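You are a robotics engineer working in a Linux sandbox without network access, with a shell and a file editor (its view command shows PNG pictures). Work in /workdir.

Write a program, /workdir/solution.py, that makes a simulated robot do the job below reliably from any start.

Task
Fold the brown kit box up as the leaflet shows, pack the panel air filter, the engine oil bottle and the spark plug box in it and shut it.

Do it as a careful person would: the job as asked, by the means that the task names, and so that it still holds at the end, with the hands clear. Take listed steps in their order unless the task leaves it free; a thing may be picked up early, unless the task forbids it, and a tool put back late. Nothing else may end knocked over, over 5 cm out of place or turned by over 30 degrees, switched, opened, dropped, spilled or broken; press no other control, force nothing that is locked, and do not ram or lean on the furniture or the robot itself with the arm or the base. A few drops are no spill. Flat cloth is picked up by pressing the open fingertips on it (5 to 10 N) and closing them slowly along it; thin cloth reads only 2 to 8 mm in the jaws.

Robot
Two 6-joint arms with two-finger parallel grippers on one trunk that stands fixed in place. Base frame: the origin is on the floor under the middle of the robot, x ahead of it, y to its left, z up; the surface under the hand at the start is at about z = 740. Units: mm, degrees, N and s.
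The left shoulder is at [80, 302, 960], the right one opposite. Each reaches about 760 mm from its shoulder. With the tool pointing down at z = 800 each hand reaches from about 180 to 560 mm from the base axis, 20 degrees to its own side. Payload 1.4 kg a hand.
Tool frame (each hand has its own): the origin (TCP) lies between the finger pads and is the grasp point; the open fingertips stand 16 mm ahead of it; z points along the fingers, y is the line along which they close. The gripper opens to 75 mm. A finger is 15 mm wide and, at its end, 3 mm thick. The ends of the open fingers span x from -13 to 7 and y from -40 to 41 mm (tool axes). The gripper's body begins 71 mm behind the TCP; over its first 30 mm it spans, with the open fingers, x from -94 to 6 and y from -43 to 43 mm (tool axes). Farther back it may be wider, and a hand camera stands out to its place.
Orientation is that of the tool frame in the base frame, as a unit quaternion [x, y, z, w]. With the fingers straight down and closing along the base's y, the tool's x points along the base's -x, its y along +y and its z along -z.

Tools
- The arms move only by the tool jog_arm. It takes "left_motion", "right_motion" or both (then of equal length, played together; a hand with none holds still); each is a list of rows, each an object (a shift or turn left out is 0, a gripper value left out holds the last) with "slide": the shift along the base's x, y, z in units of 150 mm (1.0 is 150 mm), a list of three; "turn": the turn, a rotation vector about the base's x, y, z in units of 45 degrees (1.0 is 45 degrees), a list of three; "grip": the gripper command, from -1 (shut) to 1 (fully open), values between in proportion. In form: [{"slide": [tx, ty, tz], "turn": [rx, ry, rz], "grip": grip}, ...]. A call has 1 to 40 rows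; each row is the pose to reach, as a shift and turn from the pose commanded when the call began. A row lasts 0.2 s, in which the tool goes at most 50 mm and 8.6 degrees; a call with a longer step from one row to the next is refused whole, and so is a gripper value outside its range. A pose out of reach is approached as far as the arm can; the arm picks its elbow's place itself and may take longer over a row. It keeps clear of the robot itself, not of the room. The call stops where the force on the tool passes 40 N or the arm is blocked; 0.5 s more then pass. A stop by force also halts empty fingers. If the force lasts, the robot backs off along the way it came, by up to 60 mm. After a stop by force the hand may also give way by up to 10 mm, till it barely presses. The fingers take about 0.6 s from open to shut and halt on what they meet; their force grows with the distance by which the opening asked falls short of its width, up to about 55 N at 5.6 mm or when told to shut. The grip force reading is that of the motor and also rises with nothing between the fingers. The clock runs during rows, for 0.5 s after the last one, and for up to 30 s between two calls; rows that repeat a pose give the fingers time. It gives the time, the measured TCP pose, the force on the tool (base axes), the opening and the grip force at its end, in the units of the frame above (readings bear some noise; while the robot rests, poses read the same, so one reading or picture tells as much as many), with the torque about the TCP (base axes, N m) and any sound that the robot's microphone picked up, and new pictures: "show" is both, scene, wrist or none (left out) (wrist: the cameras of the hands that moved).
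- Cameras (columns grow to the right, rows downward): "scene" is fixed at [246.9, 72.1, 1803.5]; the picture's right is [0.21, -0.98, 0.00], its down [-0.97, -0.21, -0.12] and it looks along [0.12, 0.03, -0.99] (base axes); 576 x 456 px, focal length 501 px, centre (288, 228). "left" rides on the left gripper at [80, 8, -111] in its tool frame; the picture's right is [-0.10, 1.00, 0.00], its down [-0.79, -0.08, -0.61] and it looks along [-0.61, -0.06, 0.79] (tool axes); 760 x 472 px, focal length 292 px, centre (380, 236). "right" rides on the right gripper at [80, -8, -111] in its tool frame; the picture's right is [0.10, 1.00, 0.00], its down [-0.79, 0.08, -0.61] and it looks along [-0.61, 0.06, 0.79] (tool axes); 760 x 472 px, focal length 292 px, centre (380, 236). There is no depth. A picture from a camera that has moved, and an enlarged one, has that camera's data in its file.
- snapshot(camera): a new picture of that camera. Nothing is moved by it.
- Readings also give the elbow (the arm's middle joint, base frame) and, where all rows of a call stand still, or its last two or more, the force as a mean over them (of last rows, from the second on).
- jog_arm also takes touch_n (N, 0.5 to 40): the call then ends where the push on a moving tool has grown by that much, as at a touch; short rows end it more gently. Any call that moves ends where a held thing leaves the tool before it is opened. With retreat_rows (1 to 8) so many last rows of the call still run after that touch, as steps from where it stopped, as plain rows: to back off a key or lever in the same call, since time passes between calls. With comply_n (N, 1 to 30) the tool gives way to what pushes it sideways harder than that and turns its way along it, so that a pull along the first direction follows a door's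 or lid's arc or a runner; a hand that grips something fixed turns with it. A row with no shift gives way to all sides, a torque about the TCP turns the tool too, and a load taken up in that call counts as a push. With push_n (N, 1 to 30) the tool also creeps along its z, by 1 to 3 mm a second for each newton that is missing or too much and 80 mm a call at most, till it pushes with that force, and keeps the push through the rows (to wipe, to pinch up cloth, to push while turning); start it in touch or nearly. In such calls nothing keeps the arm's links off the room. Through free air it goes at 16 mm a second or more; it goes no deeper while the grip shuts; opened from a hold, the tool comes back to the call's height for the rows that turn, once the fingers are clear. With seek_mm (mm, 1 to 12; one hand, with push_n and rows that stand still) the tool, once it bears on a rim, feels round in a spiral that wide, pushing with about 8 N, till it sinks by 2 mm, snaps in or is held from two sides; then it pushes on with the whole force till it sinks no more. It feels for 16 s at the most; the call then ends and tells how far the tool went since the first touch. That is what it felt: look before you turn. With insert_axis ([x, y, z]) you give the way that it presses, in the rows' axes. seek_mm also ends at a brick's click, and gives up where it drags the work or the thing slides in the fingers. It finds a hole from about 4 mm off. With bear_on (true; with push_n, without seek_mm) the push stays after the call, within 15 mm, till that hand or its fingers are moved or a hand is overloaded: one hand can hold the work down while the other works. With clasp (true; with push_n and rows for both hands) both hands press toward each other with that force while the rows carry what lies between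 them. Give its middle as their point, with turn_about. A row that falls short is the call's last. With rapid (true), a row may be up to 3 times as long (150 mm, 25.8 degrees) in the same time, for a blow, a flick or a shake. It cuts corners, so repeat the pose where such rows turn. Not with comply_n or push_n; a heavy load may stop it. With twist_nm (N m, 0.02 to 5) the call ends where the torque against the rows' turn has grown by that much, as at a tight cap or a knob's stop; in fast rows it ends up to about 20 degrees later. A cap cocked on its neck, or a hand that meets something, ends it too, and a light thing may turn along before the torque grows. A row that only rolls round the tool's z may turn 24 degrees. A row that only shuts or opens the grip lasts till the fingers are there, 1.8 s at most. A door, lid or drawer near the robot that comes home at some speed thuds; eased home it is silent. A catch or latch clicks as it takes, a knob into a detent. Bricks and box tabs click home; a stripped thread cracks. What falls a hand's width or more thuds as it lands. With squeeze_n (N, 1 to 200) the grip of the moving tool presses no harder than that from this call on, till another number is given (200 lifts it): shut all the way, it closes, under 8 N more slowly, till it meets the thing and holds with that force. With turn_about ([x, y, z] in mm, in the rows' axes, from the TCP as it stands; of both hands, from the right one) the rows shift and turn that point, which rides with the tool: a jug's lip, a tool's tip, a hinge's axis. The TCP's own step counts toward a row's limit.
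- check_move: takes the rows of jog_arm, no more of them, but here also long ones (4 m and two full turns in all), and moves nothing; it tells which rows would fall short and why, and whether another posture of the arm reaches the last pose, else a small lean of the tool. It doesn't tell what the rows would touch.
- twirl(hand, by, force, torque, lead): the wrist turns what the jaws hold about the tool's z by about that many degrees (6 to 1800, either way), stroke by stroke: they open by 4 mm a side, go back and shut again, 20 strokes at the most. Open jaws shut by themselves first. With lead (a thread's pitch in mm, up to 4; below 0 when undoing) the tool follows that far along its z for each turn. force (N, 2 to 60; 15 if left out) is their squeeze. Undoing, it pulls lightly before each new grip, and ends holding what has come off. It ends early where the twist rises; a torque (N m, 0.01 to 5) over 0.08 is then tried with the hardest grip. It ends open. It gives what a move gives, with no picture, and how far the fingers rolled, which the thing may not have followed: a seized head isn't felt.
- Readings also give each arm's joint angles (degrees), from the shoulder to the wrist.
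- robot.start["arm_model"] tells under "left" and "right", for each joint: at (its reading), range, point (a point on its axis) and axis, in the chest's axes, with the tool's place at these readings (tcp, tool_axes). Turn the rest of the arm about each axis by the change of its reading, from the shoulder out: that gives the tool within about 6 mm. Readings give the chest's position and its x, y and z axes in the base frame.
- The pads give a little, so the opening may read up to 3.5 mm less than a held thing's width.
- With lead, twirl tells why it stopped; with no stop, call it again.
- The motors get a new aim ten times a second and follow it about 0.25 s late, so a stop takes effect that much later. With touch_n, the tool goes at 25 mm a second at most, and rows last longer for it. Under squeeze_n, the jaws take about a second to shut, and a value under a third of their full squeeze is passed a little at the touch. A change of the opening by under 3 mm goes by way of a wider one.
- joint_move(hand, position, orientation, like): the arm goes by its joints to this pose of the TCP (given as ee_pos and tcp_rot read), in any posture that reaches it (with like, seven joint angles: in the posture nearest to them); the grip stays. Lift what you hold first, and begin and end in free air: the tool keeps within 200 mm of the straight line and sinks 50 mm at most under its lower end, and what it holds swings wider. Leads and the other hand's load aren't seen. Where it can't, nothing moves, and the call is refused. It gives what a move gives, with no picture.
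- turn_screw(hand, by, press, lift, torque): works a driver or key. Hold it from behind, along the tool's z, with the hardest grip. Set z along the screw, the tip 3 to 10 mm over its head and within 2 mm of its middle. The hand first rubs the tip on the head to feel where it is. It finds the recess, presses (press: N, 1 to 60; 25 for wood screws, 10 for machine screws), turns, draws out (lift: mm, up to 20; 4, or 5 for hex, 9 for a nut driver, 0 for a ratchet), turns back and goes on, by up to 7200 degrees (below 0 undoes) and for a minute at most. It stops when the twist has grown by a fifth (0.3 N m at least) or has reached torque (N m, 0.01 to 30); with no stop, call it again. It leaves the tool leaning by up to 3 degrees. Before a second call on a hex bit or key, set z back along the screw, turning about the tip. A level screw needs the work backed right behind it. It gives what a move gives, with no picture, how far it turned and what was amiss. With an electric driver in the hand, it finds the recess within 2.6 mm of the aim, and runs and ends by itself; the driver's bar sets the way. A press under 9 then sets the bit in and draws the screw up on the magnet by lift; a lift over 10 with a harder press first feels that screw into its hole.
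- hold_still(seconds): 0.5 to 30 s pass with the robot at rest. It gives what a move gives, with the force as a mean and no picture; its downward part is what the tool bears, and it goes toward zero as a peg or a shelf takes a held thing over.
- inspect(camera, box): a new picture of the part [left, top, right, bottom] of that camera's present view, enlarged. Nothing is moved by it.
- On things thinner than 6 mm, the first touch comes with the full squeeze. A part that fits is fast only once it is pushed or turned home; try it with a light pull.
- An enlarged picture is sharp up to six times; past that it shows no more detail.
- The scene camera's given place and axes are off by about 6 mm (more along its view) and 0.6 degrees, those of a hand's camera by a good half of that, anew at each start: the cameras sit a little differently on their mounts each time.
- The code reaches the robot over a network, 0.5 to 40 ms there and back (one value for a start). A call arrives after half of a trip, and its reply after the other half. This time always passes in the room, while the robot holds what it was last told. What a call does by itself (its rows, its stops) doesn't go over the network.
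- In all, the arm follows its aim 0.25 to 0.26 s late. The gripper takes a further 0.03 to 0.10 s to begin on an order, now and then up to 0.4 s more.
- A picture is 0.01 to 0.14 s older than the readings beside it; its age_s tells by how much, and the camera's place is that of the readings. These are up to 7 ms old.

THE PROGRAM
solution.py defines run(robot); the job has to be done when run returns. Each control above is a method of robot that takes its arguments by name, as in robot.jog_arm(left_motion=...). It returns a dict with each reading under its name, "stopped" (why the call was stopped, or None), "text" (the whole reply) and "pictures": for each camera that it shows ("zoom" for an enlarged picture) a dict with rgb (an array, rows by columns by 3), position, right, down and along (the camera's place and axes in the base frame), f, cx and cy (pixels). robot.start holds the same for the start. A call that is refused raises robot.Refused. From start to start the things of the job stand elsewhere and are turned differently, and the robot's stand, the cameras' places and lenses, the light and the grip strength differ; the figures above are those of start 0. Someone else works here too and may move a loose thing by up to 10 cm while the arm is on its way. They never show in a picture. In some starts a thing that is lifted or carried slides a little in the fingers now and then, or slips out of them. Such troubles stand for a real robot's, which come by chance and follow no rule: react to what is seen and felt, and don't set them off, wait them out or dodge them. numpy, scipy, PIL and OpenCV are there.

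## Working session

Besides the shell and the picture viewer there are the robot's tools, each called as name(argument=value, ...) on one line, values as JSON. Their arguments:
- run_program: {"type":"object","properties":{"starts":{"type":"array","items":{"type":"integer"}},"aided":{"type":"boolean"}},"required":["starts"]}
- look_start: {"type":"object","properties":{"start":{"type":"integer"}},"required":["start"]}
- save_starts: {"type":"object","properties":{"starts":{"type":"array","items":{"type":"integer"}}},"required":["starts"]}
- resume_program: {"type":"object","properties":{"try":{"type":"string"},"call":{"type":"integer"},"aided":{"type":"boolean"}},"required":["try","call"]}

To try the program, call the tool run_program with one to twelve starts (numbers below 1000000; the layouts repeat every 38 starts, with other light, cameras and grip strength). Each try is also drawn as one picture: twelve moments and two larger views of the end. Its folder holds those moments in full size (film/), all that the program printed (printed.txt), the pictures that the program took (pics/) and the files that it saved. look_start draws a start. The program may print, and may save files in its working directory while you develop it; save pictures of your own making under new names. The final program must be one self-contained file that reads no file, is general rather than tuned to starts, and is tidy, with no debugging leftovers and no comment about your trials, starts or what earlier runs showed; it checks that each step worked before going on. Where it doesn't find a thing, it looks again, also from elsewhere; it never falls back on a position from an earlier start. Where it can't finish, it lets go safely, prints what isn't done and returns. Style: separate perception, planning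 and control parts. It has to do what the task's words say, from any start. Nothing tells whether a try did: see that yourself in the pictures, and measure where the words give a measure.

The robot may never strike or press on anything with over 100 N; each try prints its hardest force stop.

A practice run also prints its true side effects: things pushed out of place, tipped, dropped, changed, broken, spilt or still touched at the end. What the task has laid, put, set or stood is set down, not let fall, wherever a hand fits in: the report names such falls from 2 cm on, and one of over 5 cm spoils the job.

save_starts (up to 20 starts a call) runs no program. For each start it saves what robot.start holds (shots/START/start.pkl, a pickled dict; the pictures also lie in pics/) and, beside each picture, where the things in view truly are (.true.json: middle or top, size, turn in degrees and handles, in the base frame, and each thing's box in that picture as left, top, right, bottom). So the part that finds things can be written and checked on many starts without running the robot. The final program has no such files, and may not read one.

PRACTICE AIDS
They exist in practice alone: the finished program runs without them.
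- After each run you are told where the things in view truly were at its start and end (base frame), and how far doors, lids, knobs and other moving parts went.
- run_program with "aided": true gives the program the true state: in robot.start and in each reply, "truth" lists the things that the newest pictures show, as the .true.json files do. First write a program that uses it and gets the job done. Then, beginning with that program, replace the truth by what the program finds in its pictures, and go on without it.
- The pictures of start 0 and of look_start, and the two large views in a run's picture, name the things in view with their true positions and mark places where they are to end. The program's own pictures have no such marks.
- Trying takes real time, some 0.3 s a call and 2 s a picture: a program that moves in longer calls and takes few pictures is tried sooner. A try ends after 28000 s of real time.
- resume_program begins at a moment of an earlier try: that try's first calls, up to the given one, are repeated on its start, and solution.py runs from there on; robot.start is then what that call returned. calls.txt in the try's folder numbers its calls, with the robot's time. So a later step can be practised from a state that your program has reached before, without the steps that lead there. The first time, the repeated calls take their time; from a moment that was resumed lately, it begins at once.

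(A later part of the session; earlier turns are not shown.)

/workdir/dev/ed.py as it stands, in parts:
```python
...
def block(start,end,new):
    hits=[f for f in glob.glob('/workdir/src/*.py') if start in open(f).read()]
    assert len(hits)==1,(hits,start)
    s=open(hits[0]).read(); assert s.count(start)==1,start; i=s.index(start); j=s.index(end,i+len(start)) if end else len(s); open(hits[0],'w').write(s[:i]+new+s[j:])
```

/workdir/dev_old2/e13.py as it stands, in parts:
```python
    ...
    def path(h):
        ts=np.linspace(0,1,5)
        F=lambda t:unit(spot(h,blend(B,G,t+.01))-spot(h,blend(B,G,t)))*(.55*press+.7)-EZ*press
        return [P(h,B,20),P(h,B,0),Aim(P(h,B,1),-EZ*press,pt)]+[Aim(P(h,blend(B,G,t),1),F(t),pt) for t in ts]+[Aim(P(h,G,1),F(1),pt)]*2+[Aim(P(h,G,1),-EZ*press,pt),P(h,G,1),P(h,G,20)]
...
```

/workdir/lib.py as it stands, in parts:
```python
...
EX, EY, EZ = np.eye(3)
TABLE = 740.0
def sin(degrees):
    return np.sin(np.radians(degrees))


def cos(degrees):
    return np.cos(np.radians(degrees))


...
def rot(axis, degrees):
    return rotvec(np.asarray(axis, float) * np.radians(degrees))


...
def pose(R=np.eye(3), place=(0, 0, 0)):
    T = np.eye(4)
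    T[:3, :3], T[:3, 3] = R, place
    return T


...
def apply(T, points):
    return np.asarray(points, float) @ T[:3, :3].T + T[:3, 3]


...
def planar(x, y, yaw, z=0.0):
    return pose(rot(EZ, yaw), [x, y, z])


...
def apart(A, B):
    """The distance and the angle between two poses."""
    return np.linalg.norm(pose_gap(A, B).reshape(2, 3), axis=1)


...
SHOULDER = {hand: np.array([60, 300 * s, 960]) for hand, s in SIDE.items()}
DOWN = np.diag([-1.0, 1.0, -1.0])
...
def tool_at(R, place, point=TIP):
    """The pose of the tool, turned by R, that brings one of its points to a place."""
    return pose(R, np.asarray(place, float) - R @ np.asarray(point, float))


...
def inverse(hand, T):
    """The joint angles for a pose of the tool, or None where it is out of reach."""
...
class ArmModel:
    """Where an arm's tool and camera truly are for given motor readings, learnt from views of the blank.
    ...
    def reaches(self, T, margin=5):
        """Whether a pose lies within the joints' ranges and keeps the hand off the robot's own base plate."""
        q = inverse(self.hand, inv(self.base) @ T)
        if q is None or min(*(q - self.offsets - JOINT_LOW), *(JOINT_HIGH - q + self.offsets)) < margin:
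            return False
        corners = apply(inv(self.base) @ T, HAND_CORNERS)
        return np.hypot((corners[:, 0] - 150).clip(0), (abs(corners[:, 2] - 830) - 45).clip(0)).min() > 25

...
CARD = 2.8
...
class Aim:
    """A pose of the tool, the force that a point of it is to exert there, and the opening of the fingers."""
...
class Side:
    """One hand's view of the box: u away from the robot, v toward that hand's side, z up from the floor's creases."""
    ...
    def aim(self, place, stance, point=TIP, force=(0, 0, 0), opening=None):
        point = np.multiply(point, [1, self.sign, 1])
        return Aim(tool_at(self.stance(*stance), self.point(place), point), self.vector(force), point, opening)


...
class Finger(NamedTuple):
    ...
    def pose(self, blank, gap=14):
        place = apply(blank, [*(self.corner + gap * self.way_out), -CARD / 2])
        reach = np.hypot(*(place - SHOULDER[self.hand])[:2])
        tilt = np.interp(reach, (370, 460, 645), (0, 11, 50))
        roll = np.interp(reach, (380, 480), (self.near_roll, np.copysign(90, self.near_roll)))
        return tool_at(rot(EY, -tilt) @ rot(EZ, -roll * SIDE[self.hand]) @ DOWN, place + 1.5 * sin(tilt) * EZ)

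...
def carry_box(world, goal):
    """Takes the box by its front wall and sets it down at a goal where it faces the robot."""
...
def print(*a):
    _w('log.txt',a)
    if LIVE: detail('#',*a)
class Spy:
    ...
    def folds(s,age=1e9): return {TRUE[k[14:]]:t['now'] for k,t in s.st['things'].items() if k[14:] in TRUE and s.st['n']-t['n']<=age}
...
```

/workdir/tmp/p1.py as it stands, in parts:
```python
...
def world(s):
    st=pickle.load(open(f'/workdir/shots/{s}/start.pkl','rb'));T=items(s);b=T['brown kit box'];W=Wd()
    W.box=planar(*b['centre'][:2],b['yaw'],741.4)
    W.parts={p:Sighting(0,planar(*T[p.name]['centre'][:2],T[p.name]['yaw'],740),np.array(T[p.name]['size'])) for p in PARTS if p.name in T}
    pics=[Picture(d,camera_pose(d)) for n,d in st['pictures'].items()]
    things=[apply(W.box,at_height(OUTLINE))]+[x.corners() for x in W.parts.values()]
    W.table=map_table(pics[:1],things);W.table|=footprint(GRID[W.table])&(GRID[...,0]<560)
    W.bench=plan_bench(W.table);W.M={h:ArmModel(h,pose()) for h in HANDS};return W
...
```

```bash
cd /workdir && cat src/g_control.py; cat src/i_job.py
```

```text
# ======================================================================================================
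# Control: moving the arms and looking
# ======================================================================================================

class Mishap(Exception):
    """A step could not go on as planned."""


class Arms:
    """Moves the soft arms along paths of aims, making up for their sag, their friction and the forces asked."""

    def __init__(self, robot):
        self.robot, self.reply, self.clicks = robot, robot.start, 0
        self.model, self.command, self.goal, self.lead = {}, {}, {}, {}
        for hand in HANDS:
            self.model[hand] = ArmModel(hand, inv(self.reading(hand)) @ camera_pose(robot.start["pictures"][hand]))
            self.rebase(hand, 75)

    def reading(self, hand):
        return pose(Rotation.from_quat(self.reply[hand + "_tcp_rot"]).as_matrix(), self.reply[hand + "_ee_pos"])

    def joints(self, hand):
        q = inverse(hand, self.reading(hand))
        return np.delete(self.reply[hand + "_joint angles"], 2) if q is None else q

    def force(self, hand):
        return np.array(self.reply.get(hand + "_mean force", self.reply[hand + "_wrist_force"]))

    def opening(self, hand):
        return self.reply[hand + "_opening"]

    def where(self, hand):
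        return self.model[hand].tool(self.joints(hand))

    def lag(self, hand):
        return apart(self.where(hand), self.goal[hand].T)[0]

    def rebase(self, hand, opening):
        """Starts afresh from where the arm has come to rest. A push that lasts stays part of its command."""
        q, push = self.joints(hand), -np.r_[self.force(hand), np.multiply(self.reply[hand + "_ft_torque"], 1000)]
        give = joint_torques(hand, q, push) * MOTOR_GIVE * (np.linalg.norm(push[:3]) > 7)
        self.command[hand], self.goal[hand] = forward(hand, q + give), Aim(self.where(hand), opening=opening)
        self.lead[hand] = q, np.zeros(6)

    def recover(self):
        """A stop leaves both arms commanded to where they are."""
        for hand in HANDS:
            self.rebase(hand, self.goal[hand].opening)

    def at_rest(self, hand):
        return apart(self.goal[hand].T, REST[hand]).max() < 20

    def order(self, hand, aim):
        """The pose to command so that the tool gets to its aim."""
        q = self.model[hand].joints(aim.T)
        if q is None:
            raise Mishap(f"a place is out of the {hand} hand's reach")
        before, lead = self.lead[hand]
        lead = np.clip(lead + 2 * (q - before), -DEAD_BAND, DEAD_BAND)
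        self.lead[hand] = q, lead
        return forward(hand, q + lead + joint_torques(hand, q, aim.wrench) * (MOTOR_GIVE + LINK_GIVE))

    def call(self, control, **arguments):
        try:
            self.reply = control(**arguments)
        except self.robot.Refused as refusal:
            raise Mishap(refusal) from refusal
        self.clicks += str(self.reply.get("heard")).count("click")
        return self.reply["stopped"]

    def swing(self, hand, T):
        """A long move through free air: by the joints, or in a straight line where the robot finds no such way."""
        command, opening = self.order(hand, Aim(T)), self.goal[hand].opening
        if opening == 0 and self.opening(hand) > 1.5:
            raise Mishap(f"the {hand} hand has caught hold of something")
        try:
            stop = self.call(self.robot.joint_move, hand=hand, position=command[:3, 3].tolist(),
                             orientation=Rotation.from_matrix(command[:3, :3]).as_quat().tolist(),
                             like=np.insert(self.lead[hand][0], 2, 0).tolist())
        except Mishap:
            self.move({hand: T})
            return
        if stop:
            self.recover()
            raise Mishap(stop)
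        self.command[hand], self.goal[hand] = command, Aim(T, opening=opening)

    def rest(self):
        for hand in HANDS:
            if not self.at_rest(hand):
                self.swing(hand, REST[hand])
            if self.goal[hand].opening > 0:
                self.grip(hand, 0)

    def move(self, paths, speed=150.0, settle=0, carrying=False):
        """Moves each hand through its aim or list of aims; the lists of two hands are played in step."""
        rows = self.interpolate(paths, min(speed / 5, 42))
        rows = {hand: aims + aims[-1:] * settle for hand, aims in rows.items()}
        while all(rows.values()):
            done, stop = self.play({hand: aims[:40] for hand, aims in rows.items()})
            rows = {hand: aims[done:] for hand, aims in rows.items()}
            if stop:
                nearly_there = "out of reach" in stop and max(map(self.lag, rows)) < 8
                self.recover()
                if not nearly_there and (carrying or "left the tool" not in stop):
                    raise Mishap(stop)
                for hand, aims in rows.items():
                    aims[:0] = [self.goal[hand].toward(aim, t) for aim in aims[:1] for t in (0.25, 0.5, 0.75)]

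    def interpolate(self, paths, step):
        rows = {hand: [self.goal[hand]] for hand in paths}
        for aims in zip(*(path if isinstance(path, list) else [path] for path in paths.values())):
            legs = [(done[-1], aim if isinstance(aim, Aim) else Aim(aim)) for done, aim in zip(rows.values(), aims)]
            count = max(start.rows_to(end, step) for start, end in legs)
            for done, (start, end) in zip(rows.values(), legs):
                done += [start.toward(end, (k + 1) / count) for k in range(count)]
        return {hand: done[1:] for hand, done in rows.items()}

    def play(self, rows):
        """One call of jog_arm. Gives the number of rows done and why it stopped, if it did."""
        orders = {hand: [self.order(hand, aim) for aim in aims] for hand, aims in rows.items()}
        motions = {hand + "_motion": [{"slide": ((T - self.command[hand])[:3, 3] / 150).tolist(),
                                       "turn": (log_rot((T @ inv(self.command[hand]))[:3, :3]) * 4 / np.pi).tolist(),
                                       "grip": aim.opening / 37.5 - 1} for T, aim in zip(orders[hand], aims)]
                   for hand, aims in rows.items()}
        stop = self.call(self.robot.jog_arm, **motions)
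        last_row = re.search(r"row (\d+)", stop or "")
        for hand, aims in rows.items():
            done = int(last_row[1]) if last_row else len(aims)
            self.command[hand], self.goal[hand] = orders[hand][done - 1], aims[done - 1]
        return done, stop or next((key for key in self.reply if "out of reach" in key), None)

    def grip(self, hand, opening, squeeze=200):
        """The row is repeated, since the fingers are sometimes late."""
        rows = [{"grip": opening / 37.5 - 1}] * 4
        stop = self.call(self.robot.jog_arm, squeeze_n=squeeze, **{hand + "_motion": rows})
        self.goal[hand].opening = opening
        if stop:
            self.recover()

    def pinch(self, hand, what, squeeze=200, widths=(1.2, 16)):
        self.grip(hand, 0, squeeze)
        if self.opening(hand) > widths[1]:
            self.wait(1)
        if not widths[0] < self.opening(hand) < widths[1]:
            raise Mishap(f"the {hand} hand missed {what}")

    def wait(self, seconds):
        self.call(self.robot.hold_still, seconds=seconds)

    def feel_table(self, poses):
        """Lowers the fingertips from just above the given poses; tells how much higher than there the table is."""
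        self.move({hand: raised(T, 3) for hand, T in poses.items()}, speed=40)
        free, levels = {hand: self.force(hand)[2] for hand in poses}, {}
        for depth in (2.5, 4.5, 7):
            feeling = [hand for hand in poses if hand not in levels]
            if feeling:
                self.move({hand: raised(poses[hand], -depth) for hand in feeling}, speed=20)
            for hand in feeling:
                push, height = self.force(hand)[2] - free[hand], self.where(hand)[2, 3] - poses[hand][2, 3]
                if push > 3.5 or height + depth > 1.8 or depth == 7:
                    levels[hand] = height + 0.08 * push
        return levels

    def withdraw(self):
        """Lets go of whatever the hands hold and takes them back the way their fingers point, then up and away."""
        for hand in HANDS:
            if not self.at_rest(hand):
                for back, up in ((0, 0), (50, 10), (0, 90), (0, 100)):
                    T = raised(drawn_back(self.where(hand), back), up)
                    with contextlib.suppress(Mishap):
                        self.move({hand: Aim(T, opening=min(self.opening(hand) + 10, 75))}, speed=100, settle=1)
        with contextlib.suppress(Mishap):
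            self.rest()


class World:
    """What is known of the box, the parts and the table, and the looks that keep it up to date."""
    CALIBRATION_VIEWS = ((15, 0, 0), (15, 0, 70), (15, 0, -70), (30, 50, 0), (30, -50, 30), (40, 0, 90), (40, 0, -90))

    def __init__(self, robot):
        self.robot, self.arms = robot, Arms(robot)
        self.lenses = {name: (data["f"], np.array([data["cx"], data["cy"]]))
                       for name, data in robot.start["pictures"].items()}
        self.scene = camera_pose(robot.start["pictures"]["scene"])
        self.box, self.folds, self.table, self.bench = None, dict.fromkeys(CREASES, 0.0), None, None
        self.parts, self.brought = {}, set()  # the parts that lie outside the box, and those that were taken to it
        self.stroked, self.locked = set(), set()  # the side walls whose tabs were stroked down, and those that hold
        self.slides = collections.Counter()

    def camera(self, name):
        return self.scene if name == "scene" else self.arms.where(name) @ self.arms.model[name].mount

    def snapshot(self, name):
        return Picture(self.robot.snapshot(camera=name)["pictures"][name], self.camera(name))

    def zoom(self, name, points):
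        """An enlarged picture that takes in the given points."""
        camera, (f, centre) = self.camera(name), self.lenses[name]
        seen = apply(inv(camera), points)
        pixels = seen[:, :2] / np.maximum(seen[:, 2:], 1) * f + centre
        low = np.clip(pixels.min(0) - 12, 0, 2 * centre - 40)
        high = np.clip(pixels.max(0) + 12, low + 40, 2 * centre)
        reply = self.robot.inspect(camera=name, box=np.r_[low, high].astype(int).tolist())
        return Picture(reply["pictures"]["zoom"], camera)

    def locate_blank(self):
        self.arms.rest()
        for name in CAMERAS:
            blank = search_blank(self.snapshot(name), range(0, 360, 4))
            picture = self.zoom("scene", apply(blank, at_height(OUTLINE)))
            blank = fit_blank(picture, blank, (25, 12, 8, 4))
            if blank is not None:
                return blank, picture
        raise Mishap("the flat blank isn't seen")

    def calibrate(self):
        """Uses the flat blank as a gauge for the scene camera and both arms. Tells whether it was seen lying still."""
        self.box, picture = self.locate_blank()
        scene = fit_camera(picture, self.box, (6, 3), spread=(6, 6, 12, 0.6, 0.6, 0.6))
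        self.scene = self.scene if scene is None else scene
        if not all(map(self.calibrate_arm, HANDS)):
            return False
        shift = -np.mean([model.x[:3] for model in self.arms.model.values()], axis=0) * [1, 1, 0]
        self.scene, gauge = pose(place=shift) @ self.scene, pose(place=shift) @ self.box
        for hand, model in self.arms.model.items():
            model.set(np.r_[model.x[:3] + shift, model.x[3:]])
            self.arms.rebase(hand, 0)
        self.box = self.locate_blank()[0]
        return apart(self.box, gauge).max() < 1.5

    def calibrate_arm(self, hand):
        """Tells whether the hand's camera saw the blank from enough sides."""
        model, views = self.arms.model[hand], []
        for view in self.CALIBRATION_VIEWS + (None,):
            try:
                self.arms.swing(hand, viewing_pose(model, apply(self.box, [0, 40, 0]), *view) if view else REST[hand])
            except Mishap:
                continue
            self.arms.wait(0.7)
            picture = self.snapshot(hand)
            if not views:
                rough = search_blank(picture, yaw_of(self.box) + np.arange(-12, 13, 3))
                picture.camera = self.box @ inv(rough) @ picture.camera
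            camera = fit_camera(picture, self.box, (40, 25, 12, 6, 3) if view else (6, 3))
            if camera is not None:
                views.append((self.arms.joints(hand), camera))
                model.learn(views)
        return len(views) >= 5

    def look(self, expected):
        """Clears the view and measures the box. Looks again, more widely, where it has moved or is badly seen."""
        self.arms.rest()
        for margin in (0, 40, 120, 40):
            corners = np.vstack(panel_corners(self.box, self.folds | expected) + panel_corners(self.box, self.folds))
            corners += margin * unit(corners - corners.mean(0)) * [1, 1, 0]
            pictures = [self.zoom(name, corners) for name in CAMERAS]
            box, folds, seen = fit_box(pictures, self.table, self.box, self.folds, expected)
            if seen > 0.45:
                self.box, shift = box, apart(box, self.box)[0]
                if shift < 15:
                    self.folds |= {name: folds[name] for name in CREASES if name in expected or self.folds[name]}
                    return
        raise Mishap("the box isn't seen standing on the table")

    def note_on_table(self, part, pictures):
        """Notes where a part lies outside the box. Tells whether the pictures show that."""
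        sightings = [seen for seen in (find_part(picture, part) for picture in pictures)
                     if seen and (abs(apply(inv(self.box), seen.pose[:3, 3])[:2]) > (95, 62)).any()]
        if part in self.parts and any(apart(seen.pose, self.parts[part].pose)[0] < 15 for seen in sightings):
            sightings.append(self.parts[part]._replace(misfit=3))
        if sightings:
            self.parts[part] = min(sightings, key=lambda seen: seen.misfit)
        return bool(sightings)

    def note_packed(self, part, cameras):
        """Strikes a part off the list if one of these cameras sees it in the box. Tells whether one does."""
        around = apply(self.box, MOUTH.reshape(-1, 3) * (2, 2, 1))
        packed = part in self.brought and any(lies_in_box(self.zoom(name, around), part, self.box) for name in cameras)
        if packed:
            del self.parts[part]
        return packed

    def survey(self, parts):
        """Finds these parts: with the hands at rest, or else by taking their cameras round."""
        self.arms.rest()
        halves = [self.zoom("scene", at_height([(x, y * s) for x in (200, 800) for y in (-90, 620)], TABLE))
                  for s in (1, -1)]
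        for part in parts:
            if not (self.note_on_table(part, halves) or self.note_packed(part, CAMERAS)):
                self.seek(part)

    def seek(self, part):
        """Looks for a part where it was last seen, in the box, and then all over the table."""
        places = [self.parts[part].pose[:2, 3].clip((300, -360), (700, 360))] if part in self.parts else []
        for x, y in places + [self.box[:2, 3]] + list(itertools.product((350, 620), (330, -330))):
            hand = HANDS[int(y < 0)]
            self.arms.grip(hand, 75)
            self.arms.swing(hand, viewing_pose(self.arms.model[hand], [x, y, TABLE], 5, distance=400))
            found = self.note_on_table(part, [self.snapshot(hand)]) or self.note_packed(part, [hand, "scene"])
            self.arms.rest()
            if found:
                return
        raise Mishap(f"the {part.name} isn't seen")


# ======================================================================================================
# The job
# ======================================================================================================

class Step(NamedTuple):
    """A piece of work: what it does, the skill that does it, and the folds that it should leave."""
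    name: str
    skill: object
    arguments: tuple = ()
    folds: dict = {}
    tries: int = 4


def wall_step(world):
    folds = world.folds
    for part in sorted(world.parts, key=lambda part: world.parts[part].pose[0, 3]):
        if (footprint(world.parts[part].corners()) & busy_cells(world.box, world.bench)).any():
            return Step(f"move the {part.name} aside", park_part, (part,), tries=9)
    leeway = np.add((22, 6), np.multiply((3, 1.5), max(0, sum(world.slides.values()) - 3)))
    lid_is_low = folds["back"] < 25
    if lid_is_low and (apart(world.box, world.bench.crosswise) > leeway).any():
        return Step("slide the blank between the hands", slide_blank, tries=9)
    if apart(world.box, world.bench.crosswise)[1] > 40:
        raise Mishap("the box has been turned away with its walls only half up")
    if lid_is_low and folds["front"] < 9:
        return Step("pry the front wall off the table", pry_front_wall, folds={"front": 13}, tries=6)
    if folds["back"] + folds["lid"] < 10:
        return Step("pry the lid off the table", pry_lid, folds={"lid": 18, "back": 2}, tries=6)
    if folds["back"] < WALL_UP:
        return Step("fold the back wall up", fold_back_wall, folds={"back": 76, "lid": 0})
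    return Step("fold the front wall up", fold_front_wall, folds={"front": 84})


def next_step(world):
    """The first step of the leaflet that isn't seen to be done."""
    folds = world.folds
    turned = apart(world.box, world.bench.crosswise)[1] > 30
    if min(folds["front"], folds["back"]) < (WALL_LEANING if turned else WALL_UP):
        return wall_step(world)
    folded = len(world.locked) == len(HANDS)
    packed = folded and not world.parts
    if packed and gape_of(folds) < SHUT_GAPE:
        return None
    if packed and gape_of(folds) < LOWERED_GAPE:
        return Step("tuck the flap in and shut the lid", tuck_in, folds={"lid": 95, "tuck": 84})
    place = packing_place(world) if folded else world.bench.facing
    if (apart(world.box, place) > (18, 6)).any():
        return Step("set the box in its place, facing the robot", carry_box, (place,), tries=9)
    for hand in HANDS:
        ears = {hand + " front ear": 102, hand + " back ear": 101}
        if min(folds[ear] for ear in ears) < EAR_IN and not side_stands(folds, hand):
            return Step(f"fold the {hand} ears in", fold_ears, (hand,), {**ears, "front": 75, "back": 69})
    for hand in HANDS:
        if not side_stands(folds, hand) or hand not in world.locked:
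            squared = {**square_side(hand), "front": 85, "back": 86}
            return Step(f"roll the {hand} side wall over", fold_side_wall, (hand,), squared, tries=7)
    for part in world.parts:
        return Step(f"pack the {part.name}", pack_part, (part,), tries=9)
    return Step("fold the wings in and lower the lid", lower_lid,
                folds={"lid": 59, "tuck": 39, "left wing": 87, "right wing": 87})


def prepare(world):
    if not any(world.calibrate() for _ in range(4)):
        raise Mishap("the cameras don't show the blank well enough")
    world.survey(PARTS)
    things = [apply(world.box, at_height(OUTLINE))] + [seen.corners() for seen in world.parts.values()]
    world.table = map_table([world.snapshot(name) for name in CAMERAS], things)
    world.bench = plan_bench(world.table)


def attempt(world, name, action, *arguments):
    """Tells whether an action went through. After a mishap the hands let go and withdraw."""
    try:
        action(world, *arguments)
        world.arms.rest()
    except (Mishap, ValueError, cv2.error) as mishap:  # the latter two come of a picture that can't be fitted
        print(f"Trying to {name}: {mishap}")
        world.arms.withdraw()
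        return False
    return True


def review(world, step):
    world.look(step.folds)
    if step.skill in (park_part, pack_part):
        world.survey(list(world.parts))


def work(world):
    """Takes one step after the other, and looks after each what has come of it."""
    tries = collections.Counter()
    while step := next_step(world):
        tries[step.name] += 1
        if tries[step.name] > step.tries:
            raise Mishap(f"could not {step.name}")
        attempt(world, step.name, step.skill, *step.arguments)
        if not any(attempt(world, "look at the work", review, step) for _ in range(2)):
            raise Mishap(f"lost sight of the work after trying to {step.name}")


def left_undone(world):
    folding = ["folding the box"] if len(world.locked) < len(HANDS) else []
    packing = [f"packing the {part.name}" for part in PARTS if part in world.parts or part not in world.brought]
    return ", ".join(folding + packing + ["shutting the lid"])


def run(robot):
    world = World(robot)
    try:
        prepare(world)
        work(world)
        print("The box is folded, packed and shut.")
    except Exception as trouble:  # whatever the cause, the hands have to let go
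        print(f"Stopped: {trouble}. Not done: {left_undone(world)}.")
        world.arms.withdraw()
```

View /workdir/runs/135_start50554/film.png

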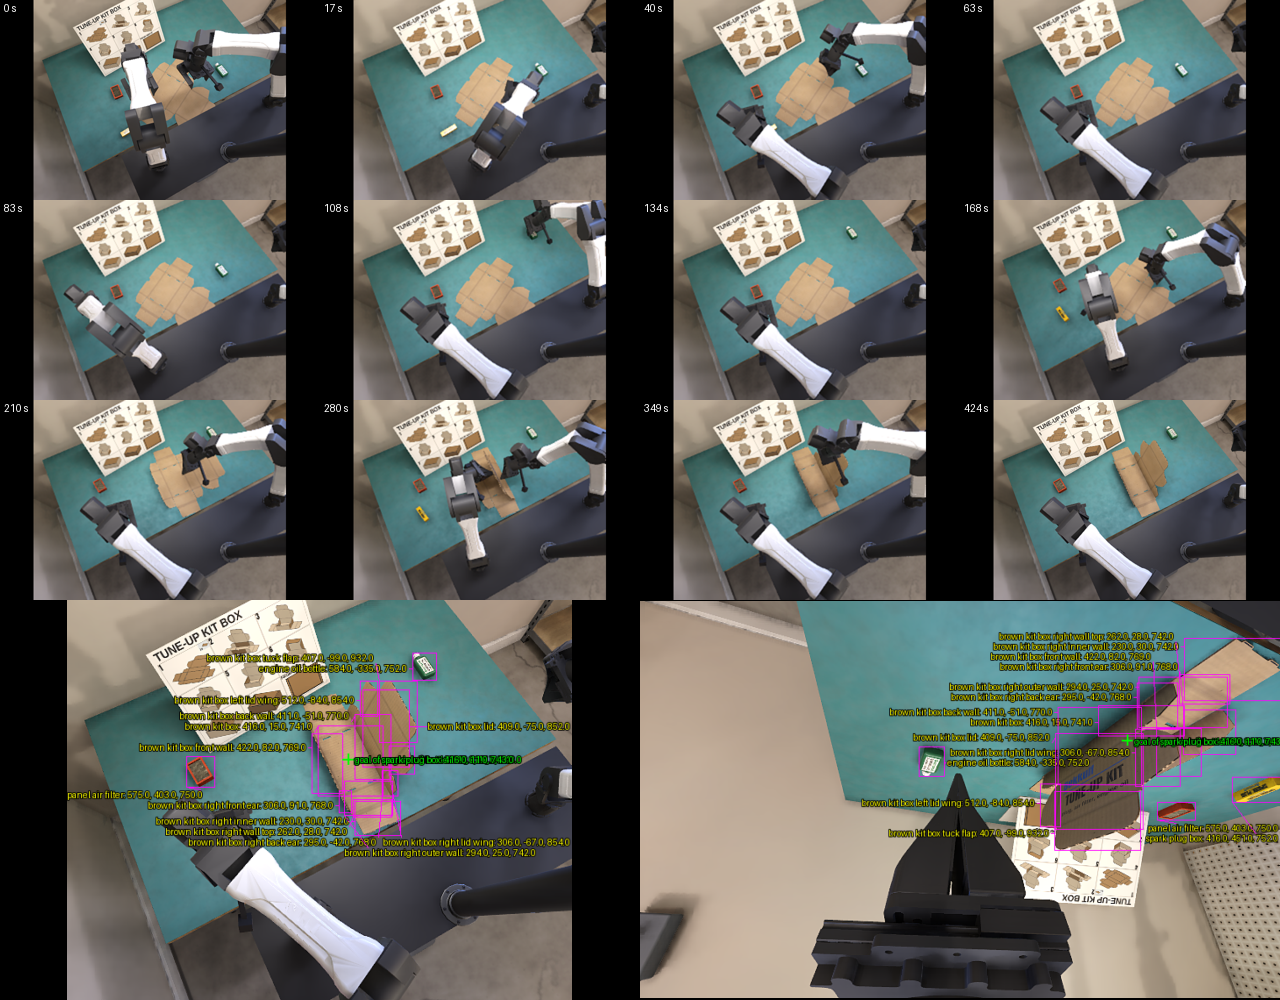

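```bash
cd /workdir && grep -n "WALL_UP\|WALL_LEANING\|EAR_IN" src/*.py | head; cat src/f_plan.py | sed -n 1,140p; cat mk; cat tmp/m1.py
```

```text
src/c_box.py:9:WALL_UP, EAR_IN = 62, 80  # the least angles of a wall that is up and of an ear that is in
src/c_box.py:10:WALL_LEANING = 30  # the least angle from which a wall that was up can be drawn upright
src/h_skills.py:335:    if world.folds[hand + " back ear"] < EAR_IN:
src/h_skills.py:339:    if world.folds[hand + " front ear"] < EAR_IN:
src/i_job.py:29:    if folds["back"] < WALL_UP:
src/i_job.py:38:    if min(folds["front"], folds["back"]) < (WALL_LEANING if turned else WALL_UP):
src/i_job.py:51:        if min(folds[ear] for ear in ears) < EAR_IN and not side_stands(folds, hand):
# ======================================================================================================
# Planning: aims, places to work at, and grasps
# ======================================================================================================

class Aim:
    """A pose of the tool, the force that a point of it is to exert there, and the opening of the fingers."""

    def __init__(self, T, force=(0, 0, 0), point=TIP, opening=None):
        self.T, self.opening = T, opening
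        self.wrench = np.r_[force, np.cross(T[:3, :3] @ np.asarray(point, float), force)]

    def toward(self, end, t):
        opening = self.opening if end.opening is None else self.opening + t * (end.opening - self.opening)
        between = Aim(blend(self.T, end.T, t), opening=float(np.clip(opening, 0, 75)))
        between.wrench = self.wrench + t * (end.wrench - self.wrench)
        return between

    def rows_to(self, end, step):
        (distance, angle), load = apart(self.T, end.T), np.linalg.norm((end.wrench - self.wrench)[:3])
        return int(np.ceil(max((distance + 2 * load) / step, angle / min(7.0, step) + load / 8, 0.1)))


class Side:
    """One hand's view of the box: u away from the robot, v toward that hand's side, z up from the floor's creases."""

    def __init__(self, box, hand):
        yaw = yaw_of(box)
        self.hand, self.sign = hand, SIDE[hand]
        self.axes, self.centre = rot(EZ, yaw - 90 * round(yaw / 90)), box[:3, 3]

    def vector(self, v):
        return self.axes @ np.multiply(v, [1, self.sign, 1])

    def point(self, place):
        return self.centre + self.vector(place)

    def stance(self, pitch=0, lean=0, turn=0, roll=0, nod=0):
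        """Pitch and nod point the fingers away from the robot, lean points them inward, roll is about them."""
        s = -self.sign
        tilt = rot(EY, -nod) @ rot(EX, s * lean) @ rot(EY, -pitch)
        return self.axes @ rot(EZ, s * turn) @ tilt @ rot(EZ, s * roll) @ DOWN

    def tipped(self, T, v, angle):
        """A pose tipped outward about a line along u on the table."""
        return hinge(self.point((0, v, 0)), -self.sign * self.vector(EX), angle) @ T

    def aim(self, place, stance, point=TIP, force=(0, 0, 0), opening=None):
        point = np.multiply(point, [1, self.sign, 1])
        return Aim(tool_at(self.stance(*stance), self.point(place), point), self.vector(force), point, opening)


SIDE_LIMIT = 470  # how far to the side a hand goes of its own choice, since walls may stand beside the table
REST = {hand: Side(pose(), hand).aim((240, 360, 1000), (25, 0, 12)).T for hand in HANDS}


def viewing_pose(model, target, tilt, turn=0, roll=0, distance=300):
    """A pose within reach from which the hand's camera has a target in view beyond the fingertips."""
    away = np.subtract(target, SHOULDER[model.hand])
    heading = np.degrees(np.arctan2(away[1], away[0]))
    for share, back in itertools.product((1, 0.7, 0.4, 0), range(0, 260, 10)):
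        R = rot(EZ, heading + share * turn) @ rot(EY, -tilt) @ rot(EZ, share * (roll - turn)) @ DOWN
        T = tool_at(R, target - back * rot(EZ, heading)[:, 0], (80 - 0.353 * distance, 0, 0.936 * distance - 111))
        T[2, 3] = max(T[2, 3], TABLE + 110)
        if model.reaches(T, 8) and abs(apply(T, HAND_CORNERS)[:, 1]).max() < SIDE_LIMIT:
            return T
    return REST[model.hand]


class Bench(NamedTuple):
    """The two poses of the box: crosswise, with the lid to the right, and facing, with the lid away from the robot."""
    crosswise: np.ndarray
    facing: np.ndarray


def plan_bench(table):
    """Puts the box as near the arms' best distance as it can be with its floor on the table and its flaps free."""
    room = distance_from(~table)

    def cost(x):
        under_floor, beyond = on_grid(room, [(x, 0)]), on_grid(room, [(x + 190, y) for y in (-40, 40)])
        return abs(x - 410) + 3 * max(0, 95 - under_floor.min()) + 6 * max(0, 42 - beyond.min())

    x = min(range(370, 465, 5), key=cost)
    return Bench(planar(x, 0, 180, TABLE + CARD / 2), planar(max(x - 10, 425), 0, -90, TABLE + CARD / 2))


# Inner corners of the blank's outline, each with the direction that leads out of it.
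NOOKS = {"notch": ((0, -112), (0, -1)), "front ear": ((151, -67), (0.7, -0.7)), "back ear": ((151, 67), (0.7, 0.7)),
         "wing": ((108, 124), (0.92, 0.4)), "tuck": ((88, 230), (0.8, 0.6))}
NOOK_PAIRS = (("front ear", "back ear"), ("front ear", "tuck"), ("front ear", "wing"), ("notch", "tuck"),
              ("wing", "wing"), ("tuck", "wing"))
OVERHANG = 50  # how far a sliding fingertip may follow the blank over the table's front edge


def slide_stations(blank, goal):
    middle = planar(0, 55, 0)
    return [blend(blank @ middle, goal @ middle, t) @ inv(middle) for t in np.linspace(0, 1, 13)]


class Finger(NamedTuple):
    """A shut hand in a nook of the blank, and the roll that keeps its camera off the robot when the nook is near."""
    hand: str
    corner: np.ndarray
    way_out: np.ndarray
    near_roll: float

    def pose(self, blank, gap=14):
        place = apply(blank, [*(self.corner + gap * self.way_out), -CARD / 2])
        reach = np.hypot(*(place - SHOULDER[self.hand])[:2])
        tilt = np.interp(reach, (370, 460, 645), (0, 11, 50))
        roll = np.interp(reach, (380, 480), (self.near_roll, np.copysign(90, self.near_roll)))
        return tool_at(rot(EY, -tilt) @ rot(EZ, -roll * SIDE[self.hand]) @ DOWN, place + 1.5 * sin(tilt) * EZ)

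    def follows(self, models, stations):
        """For how many of the blank's stations the nook stays within reach."""
        return len(list(itertools.takewhile(lambda T: can_hold_at(models[self.hand], T, 4), map(self.pose, stations))))

    def slips(self, partner, step):
        """Whether it would slide out of its nook while it presses toward its partner and moves the blank by a step."""
        motion = apply(step, [*self.corner, 0])[:2] - self.corner
        return unit(unit(partner.corner - self.corner) + 0.5 * unit(motion)) @ self.way_out > -cos(56)


def plan_slide(world, pairs, clearance):
    """The choice of nooks that gets the blank farthest toward its place, the two fingers, and its poses on that way.

    A choice counts for less if a finger may slip, and the more often it has been tried.
    """
    models, room, best, plan = world.arms.model, distance_from(~world.table), -np.inf, None
    stations = slide_stations(world.box, world.bench.crosswise)
    for choice in itertools.product(pairs, (1, -1), (HANDS, HANDS[::-1])):
        (first, second), mirror, hands = choice
        nooks = np.array(NOOKS[first]) * [mirror, 1], np.array(NOOKS[second]) * [-mirror, 1]
        fingers = [max((Finger(hand, *nook, roll) for roll in (0, 50, -50, -80)),
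                       key=lambda finger: finger.follows(models, stations)) for hand, nook in zip(hands, nooks)]
        way, skew, worth = [], 0, 1
        for station in stations[:min(finger.follows(models, stations) for finger in fingers)]:
            poses = {finger.hand: finger.pose(station, -4) for finger in fingers}
            across = unit(poses["left"][:3, 3] - poses["right"][:3, 3])[1]
            tips = np.array([apply(finger.pose(station), TIP) for finger in fingers])
#!/bin/bash
# usage: ./mk 'python settings' [extra files]   |   ./mk final
cd /workdir
if [ "$1" = final ]; then cat src/*.py > solution.py; else s="$1"; shift; (cat src/*.py dev/harness.py "$@"; echo "$s") > solution.py; fi
(cat src/*.py dev/harness.py dev/geom.py) > lib.py
python3 -c "import solution" && python3 -m pyflakes solution.py 2>/dev/null | head
def main(W):
    s=_next(W)
    try: s.skill(W,*s.arguments)
    except Mishap as m: print('MISHAP',m)
```

```bash
cd /workdir && for d in runs/13[0-5]_start*; do [ -f $d/log.txt ] && grep -A4 "fold the front wall up" $d/log.txt | grep "^ true" | head -1 | cut -c1-60 | sed "s|^|$d |"; done; sed -n 258,262p runs/135_start50554/calls.txt | cut -c1-600; grep -i "hardest" runs/135_start50554/printed.txt
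```

```text
runs/130_start12687  true (413.9,4.7,-179.9) F=84 B=77 LFe=-5 RFe=-5 | err (0.5,
runs/130_start30025  true (431.5,5.7,-178.1) F=84 B=78 LFe=-6 RFe=-6 | err (0.7,
runs/130_start30034  true (412.6,13.0,179.4) F=84 B=73 LFe=-6 RFe=-6 | err (0.6,
runs/130_start30035  true (412.3,7.9,-178.8) F=84 B=78 | err (0.8,0.4,-0.1) q0.9
runs/130_start30037  true (411.0,11.8,-178.5) F=82 B=77 | err (1.1,0.1,0.1) q0.9
runs/130_start30077  true (414.5,6.4,179.9) F=83 B=76 | err (0.2,-0.1,-0.0) q0.9
runs/130_start30082  true (414.4,7.7,177.7) F=84 B=76 | err (0.3,0.4,-0.1) q0.98
runs/130_start30087  true (413.9,5.9,178.2) F=84 B=75 LFe=-6 RFe=-6 | err (1.0,0
runs/130_start30100  true (416.5,6.9,175.8) F=83 B=76 | err (0.9,-0.1,0.1) q0.94
runs/130_start30105  true (409.0,10.5,-179.1) F=84 B=77 LFe=-6 RFe=-6 | err (1.1
runs/130_start30130  true (415.5,6.8,178.7) F=84 B=76 | err (0.6,0.1,-0.1) q0.97
runs/130_start30135  true (414.9,9.1,179.1) F=84 B=76 | err (0.6,-0.3,0.0) q0.97
runs/135_start40794  true (412.5,13.3,-179.6) F=83 B=74 | err (0.7,0.3,-0.0) Ro=
runs/135_start50008  true (411.5,13.6,178.9) F=84 B=76 LFe=-5 RFe=-5 | err (1.0,
runs/135_start50047  true (411.8,10.6,178.7) F=84 B=76 | err (0.3,-0.2,-0.2) q0.
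runs/135_start50086  true (402.4,11.5,176.1) F=84 B=74 lid=-2 LFe=-7 RFe=-7 | er
runs/135_start50125  true (381.4,11.3,-178.9) F=85 B=77 LFe=-7 RFe=-7 | err (0.3
runs/135_start50242  true (406.8,5.7,176.4) F=82 B=76 | err (1.2,0.2,0.2) q0.91
runs/135_start50281  true (421.3,3.2,173.9) F=83 B=77 | err (1.1,0.0,0.0) q0.98
runs/135_start50398  true (425.5,8.8,-174.8) F=85 B=77 lid=-2 LFe=-8 RFe=-8 | er
runs/135_start50437  true (407.3,-1.0,-177.0) F=83 B=79 | err (1.0,-0.6,0.2) q0.
runs/135_start50515  true (413.6,1.8,-177.8) F=82 B=78 | err (1.1,-0.0,0.2) q0.9
runs/135_start50554  true (408.2,16.7,175.4) F=75 B=74 | err (1.2,0.0,0.1) q0.95
runs/135_start50593  true (413.6,7.3,-179.5) F=83 B=77 | err (0.7,-0.0,-0.0) Ri=
258 307.7 s jog_arm
259 308.6 s jog_arm
260 312.4 s jog_arm
261 314.0 s jog_arm
262 315.3 s jog_arm
```

```bash
cd /workdir && cat > tmp/reach.py <<'E'
import sys; sys.path.insert(0,'/workdir')
from lib import *
from builtins import print
def span(hand,T,shift=(0,0,0)):
    T=pose(place=shift)@T
    wrist = apply(T, [-44, 0, -166.3]) - SHOULDER[hand]
    heading = np.degrees(np.arctan2(wrist[1], wrist[0]))
    R = rot(EZ, -heading) @ T[:3, :3]
    pitch = np.degrees(np.arctan2(-R[2, 2], R[0, 2]))
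    out, up = np.hypot(wrist[0], wrist[1]) - 20 - 74 * cos(pitch), wrist[2] + 74 * sin(pitch)
    q=inverse(hand,T)
    return '%4.0f'%(264+np.hypot(245,60)-np.hypot(out,up))+('' if q is None else '(e%3.0f)'%q[2])
for x,y,yaw in [(410,0,180),(410,10,180),(408,17,175),(407,20,175),(432,20,174),(432,30,174),(432,30,186),(450,10,180),(460,25,175)]:
    box=planar(x,y,yaw,TABLE+CARD/2); side=Side(box,'right')
    out=[]
    for h in (0,150): out.append(span('right',side.aim((-30,10,h),(28,0),(6,0,16)).T))
    out.append(span('right',side.aim((-35,10,250),(28,0)).T))
    out.append('|')
    for wall in (84,75,65):
        grasp = rot(EX, 90 - wall) @ rot(EY, 25) @ rot(EZ, 180) @ DOWN
        for h in (90,30):
            out.append(span('right',box @ tool_at(grasp, (40, -59 - h * cos(wall), h * sin(wall)))))
        out.append('|')
    print((x,y,yaw),*out)
E
python3 tmp/reach.py; sed -n 140,175p src/f_plan.py; for d in runs/1[2-3][0-9]_start*; do [ -f $d/log.txt ] && grep -B1 "pry the front wall off" $d/log.txt | grep "^ true" | head -1 | cut -c1-30 | tr '\n' ' ' && grep -A3 "fold the back wall up" $d/log.txt | grep "^ true" | head -1 | cut -c1-30 | tr '\n' ' '; grep -h "^frame" $d/log.txt 2>/dev/null| sed 's/.*bench/bench/'; done | grep true
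```

```text
(410, 0, 180)  158(e106)  114(e 92)   66(e 73) |   58(e 69)   76(e 77) |   15(e 41)   39(e 59) |  -32   -1 |
(410, 10, 180)  150(e104)  108(e 89)   60(e 70) |   50(e 64)   67(e 73) |    6(e 32)   30(e 53) |  -41  -10 |
(408, 17, 175)  139(e100)   97(e 85)   50(e 65) |   33(e 55)   50(e 65) |  -13   11(e 38) |  -62  -31 |
(407, 20, 175)  137(e 99)   96(e 85)   49(e 64) |   31(e 53)   48(e 64) |  -15    9(e 35) |  -64  -34 |
(432, 20, 174)  121(e 94)   80(e 79)   35(e 56) |   16(e 42)   33(e 55) |  -30   -6 |  -78  -48 |
(432, 30, 174)  113(e 91)   73(e 76)   29(e 52) |    7(e 33)   25(e 49) |  -38  -14 |  -87  -57 |
(432, 30, 186)  128(e 96)   88(e 82)   44(e 61) |   37(e 57)   54(e 67) |   -3   20(e 46) |  -47  -18 |
(450, 10, 180)  124(e 95)   84(e 80)   40(e 59) |   29(e 52)   46(e 62) |  -13   10(e 37) |  -58  -29 |
(460, 25, 175)  100(e 86)   62(e 70)   19(e 45) |   -1   16(e 42) |  -45  -22 |  -93  -63 |
            tips = np.array([apply(finger.pose(station), TIP) for finger in fingers])
            footing = np.maximum(on_grid(room, tips), on_grid(room, tips + OVERHANG * bool(way) * EX)).min()
            if across < 0.55 or footing < 12 or room_between(models, poses) < clearance:
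                break
            if way and any(one.slips(two, inv(way[-1]) @ station) for one, two in (fingers, fingers[::-1])):
                worth = 0.3
            way, skew = way + [station], max(skew, 1 - across)
        score = worth * len(way) - skew - 0.3 * (first == "notch" or second == "wing") - 0.6 * world.slides[choice] ** 2
        if len(way) > 1 and score > best:
            best, plan = score, (choice, fingers, way)
    return plan


PACKING_PITCH, HOVER, PART_SQUEEZE = 25, 60, 25


def hold_on_part(pitch, offset=0):
    """The tool's pose in a part's frame: fingers across its width, their tips just above its underside."""
    return tool_at(rot(EY, -pitch) @ DOWN, [offset, 0, 4.5 + 6 * abs(sin(pitch))])


def can_hold_at(model, T, margin):
    return model.reaches(T, margin) and model.reaches(raised(T, HOVER), margin)


def plan_grasps(models, lying, pitches):
    """Yields each hand that can pick a part up, the part's frame that it takes it in, and its hold on it."""
    hands = HANDS if lying[1, 3] > 0 else HANDS[::-1]
    frames = sorted((lying, lying @ planar(0, 0, 180)), key=lambda T: -T[0, 0])
    for pitch, hand, frame in itertools.product(pitches, hands, frames):
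        hold = hold_on_part(pitch, 15 * (pitch < 0))
        if can_hold_at(models[hand], frame @ hold, 5):
            yield hand, frame, hold


def beside_box(box, hand):
 true (412.6,-3.2,179.7) | err  true (414.0,4.7,-179.9) F=15  bench 410.0 425.0
 true (430.8,-0.9,-178.5) | er  true (431.5,5.8,-178.1) F=14  bench 425.0 425.0
 true (411.4,1.1,179.4) | err   true (412.5,13.3,179.4) F=14  bench 410.0 425.0
 true (410.9,0.0,-179.3) | err  true (412.4,7.9,-178.9) F=13  bench 410.0 425.0
 true (408.9,2.8,-178.8) | err  true (411.0,11.9,-178.4) F=14 bench 410.0 425.0
 true (412.1,-2.9,179.2) | err  true (414.5,6.4,179.9) F=15 B bench 410.0 425.0
 true (411.1,-2.9,179.4) | err  true (414.3,7.7,177.6) F=15 B bench 410.0 425.0
 true (411.6,-3.1,179.7) | err  true (413.6,6.5,178.4) F=13 B bench 410.0 425.0
 true (415.3,-0.8,176.4) | err  true (416.8,7.5,175.7) F=14 B bench 420.0 425.0
 true (407.7,5.2,-178.9) | err  true (409.1,10.5,-179.1) F=12 bench 410.0 425.0
 true (414.1,-1.9,177.8) | err  true (415.3,6.9,178.7) F=14 B bench 410.0 425.0
 true (412.9,-0.9,178.8) | err  true (415.0,9.2,179.0) F=13 B bench 410.0 425.0
 true (409.2,2.7,-179.1) | err  true (412.5,13.3,-179.6) F=14 bench 410.0 425.0
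 true (410.0,2.6,179.8) | err   true (411.5,13.6,178.8) F=15  bench 410.0 425.0
 true (409.6,0.6,179.4) | err   true (411.7,10.4,178.6) F=14  bench 410.0 425.0
 true (400.4,1.6,177.8) | err   true (402.3,11.8,176.2) F=14  bench 400.0 425.0
 true (380.1,3.0,-178.6) | err  true (381.4,11.5,-178.8) F=16 bench 380.0 425.0
 true (405.3,-2.6,177.1) | err  true (406.7,6.1,176.5) F=13 B bench 410.0 425.0
 true (419.0,-4.1,174.8) | err  true (421.4,3.3,173.8) F=13 B bench 410.0 425.0
 true (425.1,3.2,-175.1) | err  true (425.5,9.3,-174.8) F=14  bench 410.0 425.0
 true (407.3,-5.9,-177.2) | er  true (407.3,-0.7,-176.9) F=14 bench 400.0 425.0
 true (412.1,-6.0,-178.0) | er  true (413.6,1.9,-177.7) F=14  bench 410.0 425.0
 true (405.2,10.8,174.8) | err  true (407.6,20.0,175.4) F=14  bench 410.0 425.0
 true (412.4,0.2,-179.7) | err  true (413.5,7.5,-179.5) F=15  bench 410.0 425.0
```

```bash
cd /workdir && ./ed <<'E'
block('def carry_box(world, goal):','    if crosswise:\n','''def carry_box(world, goal):
    """Takes the box by its front wall and sets it down at a goal where it faces the robot.

    The hand leans with that wall as far as its reach allows.
    """
    arms, start, wall = world.arms, world.box, world.folds["front"]
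    crosswise, level = apart(start, goal)[1] > 40, 48 if world.brought else 30  # the fingers stay above packed parts

    def grip(box, height, opening=None):
        grasp = rot(EX, lean) @ rot(EY, 25) @ rot(EZ, 180) @ DOWN
        return Aim(box @ tool_at(grasp, (40, -59 - height * cos(wall), height * sin(wall))), opening=opening)

    lean = 90 - wall
    while lean > -5 and not arms.model["right"].reaches(grip(start, 90).T, 18):
        lean -= 2
''')
E
sed -n '/^def carry_box/,/^# ====/p' src/h_skills.py
cat > tmp/reach2.py <<'E'
import sys; sys.path.insert(0,'/workdir')
from lib import *
from builtins import print
m=ArmModel('right',np.eye(4))
for x,y,yaw in [(410,0,180),(410,10,180),(408,17,175),(432,20,174),(432,30,174),(432,30,186),(450,10,180),(460,25,175),(370,-20,186),(425,0,-90),(425,100,-90),(425,-100,-90),(520,0,-90),(340,0,-90),(425,0,-60),(425,0,-120)]:
    box=planar(x,y,yaw,TABLE+CARD/2); out=[]
    for wall in (88,84,75,65,45,32):
        def grip(box,h): return box @ tool_at(rot(EX, lean) @ rot(EY, 25) @ rot(EZ, 180) @ DOWN, (40, -59 - h * cos(wall), h * sin(wall)))
        lean=90-wall
        while lean>-5 and not m.reaches(grip(box,90),18): lean-=2
        out.append('%d:%d->%d%s'%(wall,90-wall,lean,'' if m.reaches(grip(box,90),2) else '!'))
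    print((x,y,yaw),*out)
E
python3 tmp/reach2.py
```

```text
def carry_box(world, goal):
    """Takes the box by its front wall and sets it down at a goal where it faces the robot.

    The hand leans with that wall as far as its reach allows.
    """
    arms, start, wall = world.arms, world.box, world.folds["front"]
    crosswise, level = apart(start, goal)[1] > 40, 48 if world.brought else 30  # the fingers stay above packed parts

    def grip(box, height, opening=None):
        grasp = rot(EX, lean) @ rot(EY, 25) @ rot(EZ, 180) @ DOWN
        return Aim(box @ tool_at(grasp, (40, -59 - height * cos(wall), height * sin(wall))), opening=opening)

    lean = 90 - wall
    while lean > -5 and not arms.model["right"].reaches(grip(start, 90).T, 18):
        lean -= 2
    if crosswise:
        arms.move({"right": over_the_lid(world)})
    else:
        arms.swing("right", grip(start, 110).T)
    arms.move({"right": grip(start, 90, 60)}, settle=1)
    arms.move({"right": grip(start, level)})
    arms.pinch("right", "the front wall")
    way = [grip(blend(start, goal, t), level + 1) for t in np.linspace(0, 1, 9)]
    arms.move({"right": way}, speed=80, carrying=True)
    world.box = goal
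    arms.grip("right", 50)
    arms.move({"right": grip(goal, 120)})


# ======================================================================================================
(410, 0, 180) 88:2->2 84:6->6 75:15->13 65:25->11 45:45->5 32:58->4
(410, 10, 180) 88:2->2 84:6->6 75:15->11 65:25->7 45:45->3 32:58->0
(408, 17, 175) 88:2->2 84:6->6 75:15->7 65:25->3 45:45->-1 32:58->-4
(432, 20, 174) 88:2->2 84:6->4 75:15->1 65:25->-1 45:45->-5 32:58->-6
(432, 30, 174) 88:2->2 84:6->2 75:15->-1 65:25->-3 45:45->-5 32:58->-6
(432, 30, 186) 88:2->2 84:6->6 75:15->7 65:25->5 45:45->1 32:58->-2
(450, 10, 180) 88:2->2 84:6->6 75:15->5 65:25->3 45:45->-3 32:58->-4
(460, 25, 175) 88:2->2 84:6->0 75:15->-3 65:25->-5 45:45->-5! 32:58->-6!
(370, -20, 186) 88:2->2 84:6->6 75:15->15 65:25->19 45:45->7 32:58->-6!
(425, 0, -90) 88:2->2 84:6->6 75:15->15 65:25->25 45:45->41 32:58->32
(425, 100, -90) 88:2->2 84:6->6 75:15->15 65:25->25 45:45->41 32:58->32
(425, -100, -90) 88:2->2 84:6->6 75:15->15 65:25->25 45:45->23 32:58->20
(520, 0, -90) 88:2->2 84:6->6 75:15->15 65:25->25 45:45->45 32:58->58
(340, 0, -90) 88:2->2 84:6->6 75:15->15 65:25->23 45:45->-3 32:58->-6!
(425, 0, -60) 88:2->2 84:6->6 75:15->15 65:25->25 45:45->39 32:58->36
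(425, 0, -120) 88:2->2 84:6->6 75:15->15 65:25->25 45:45->23 32:58->12
```

```bash
cd /workdir && ./ed <<'E'
sub('reaches(grip(start, 90).T, 18)','reaches(grip(start, 90).T, 12)')
E
sed -i 's/,18): lean/,12): lean/' tmp/reach2.py; python3 tmp/reach2.py; ./mk 'USE_TRUTH=False; RESUME=("135_start50554",275)'
```

```text
(410, 0, 180) 88:2->2 84:6->6 75:15->15 65:25->13 45:45->7 32:58->4
(410, 10, 180) 88:2->2 84:6->6 75:15->13 65:25->9 45:45->5 32:58->2
(408, 17, 175) 88:2->2 84:6->6 75:15->7 65:25->5 45:45->-1 32:58->-2
(432, 20, 174) 88:2->2 84:6->6 75:15->3 65:25->1 45:45->-5 32:58->-6
(432, 30, 174) 88:2->2 84:6->4 75:15->1 65:25->-1 45:45->-5 32:58->-6
(432, 30, 186) 88:2->2 84:6->6 75:15->9 65:25->7 45:45->1 32:58->0
(450, 10, 180) 88:2->2 84:6->6 75:15->7 65:25->5 45:45->-1 32:58->-2
(460, 25, 175) 88:2->2 84:6->2 75:15->-1 65:25->-5 45:45->-5! 32:58->-6!
(370, -20, 186) 88:2->2 84:6->6 75:15->15 65:25->23 45:45->7 32:58->-6!
(425, 0, -90) 88:2->2 84:6->6 75:15->15 65:25->25 45:45->41 32:58->32
(425, 100, -90) 88:2->2 84:6->6 75:15->15 65:25->25 45:45->41 32:58->32
(425, -100, -90) 88:2->2 84:6->6 75:15->15 65:25->25 45:45->31 32:58->26
(520, 0, -90) 88:2->2 84:6->6 75:15->15 65:25->25 45:45->45 32:58->58
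(340, 0, -90) 88:2->2 84:6->6 75:15->15 65:25->23 45:45->-3 32:58->-6!
(425, 0, -60) 88:2->2 84:6->6 75:15->15 65:25->25 45:45->45 32:58->42
(425, 0, -120) 88:2->2 84:6->6 75:15->15 65:25->25 45:45->23 32:58->12
```

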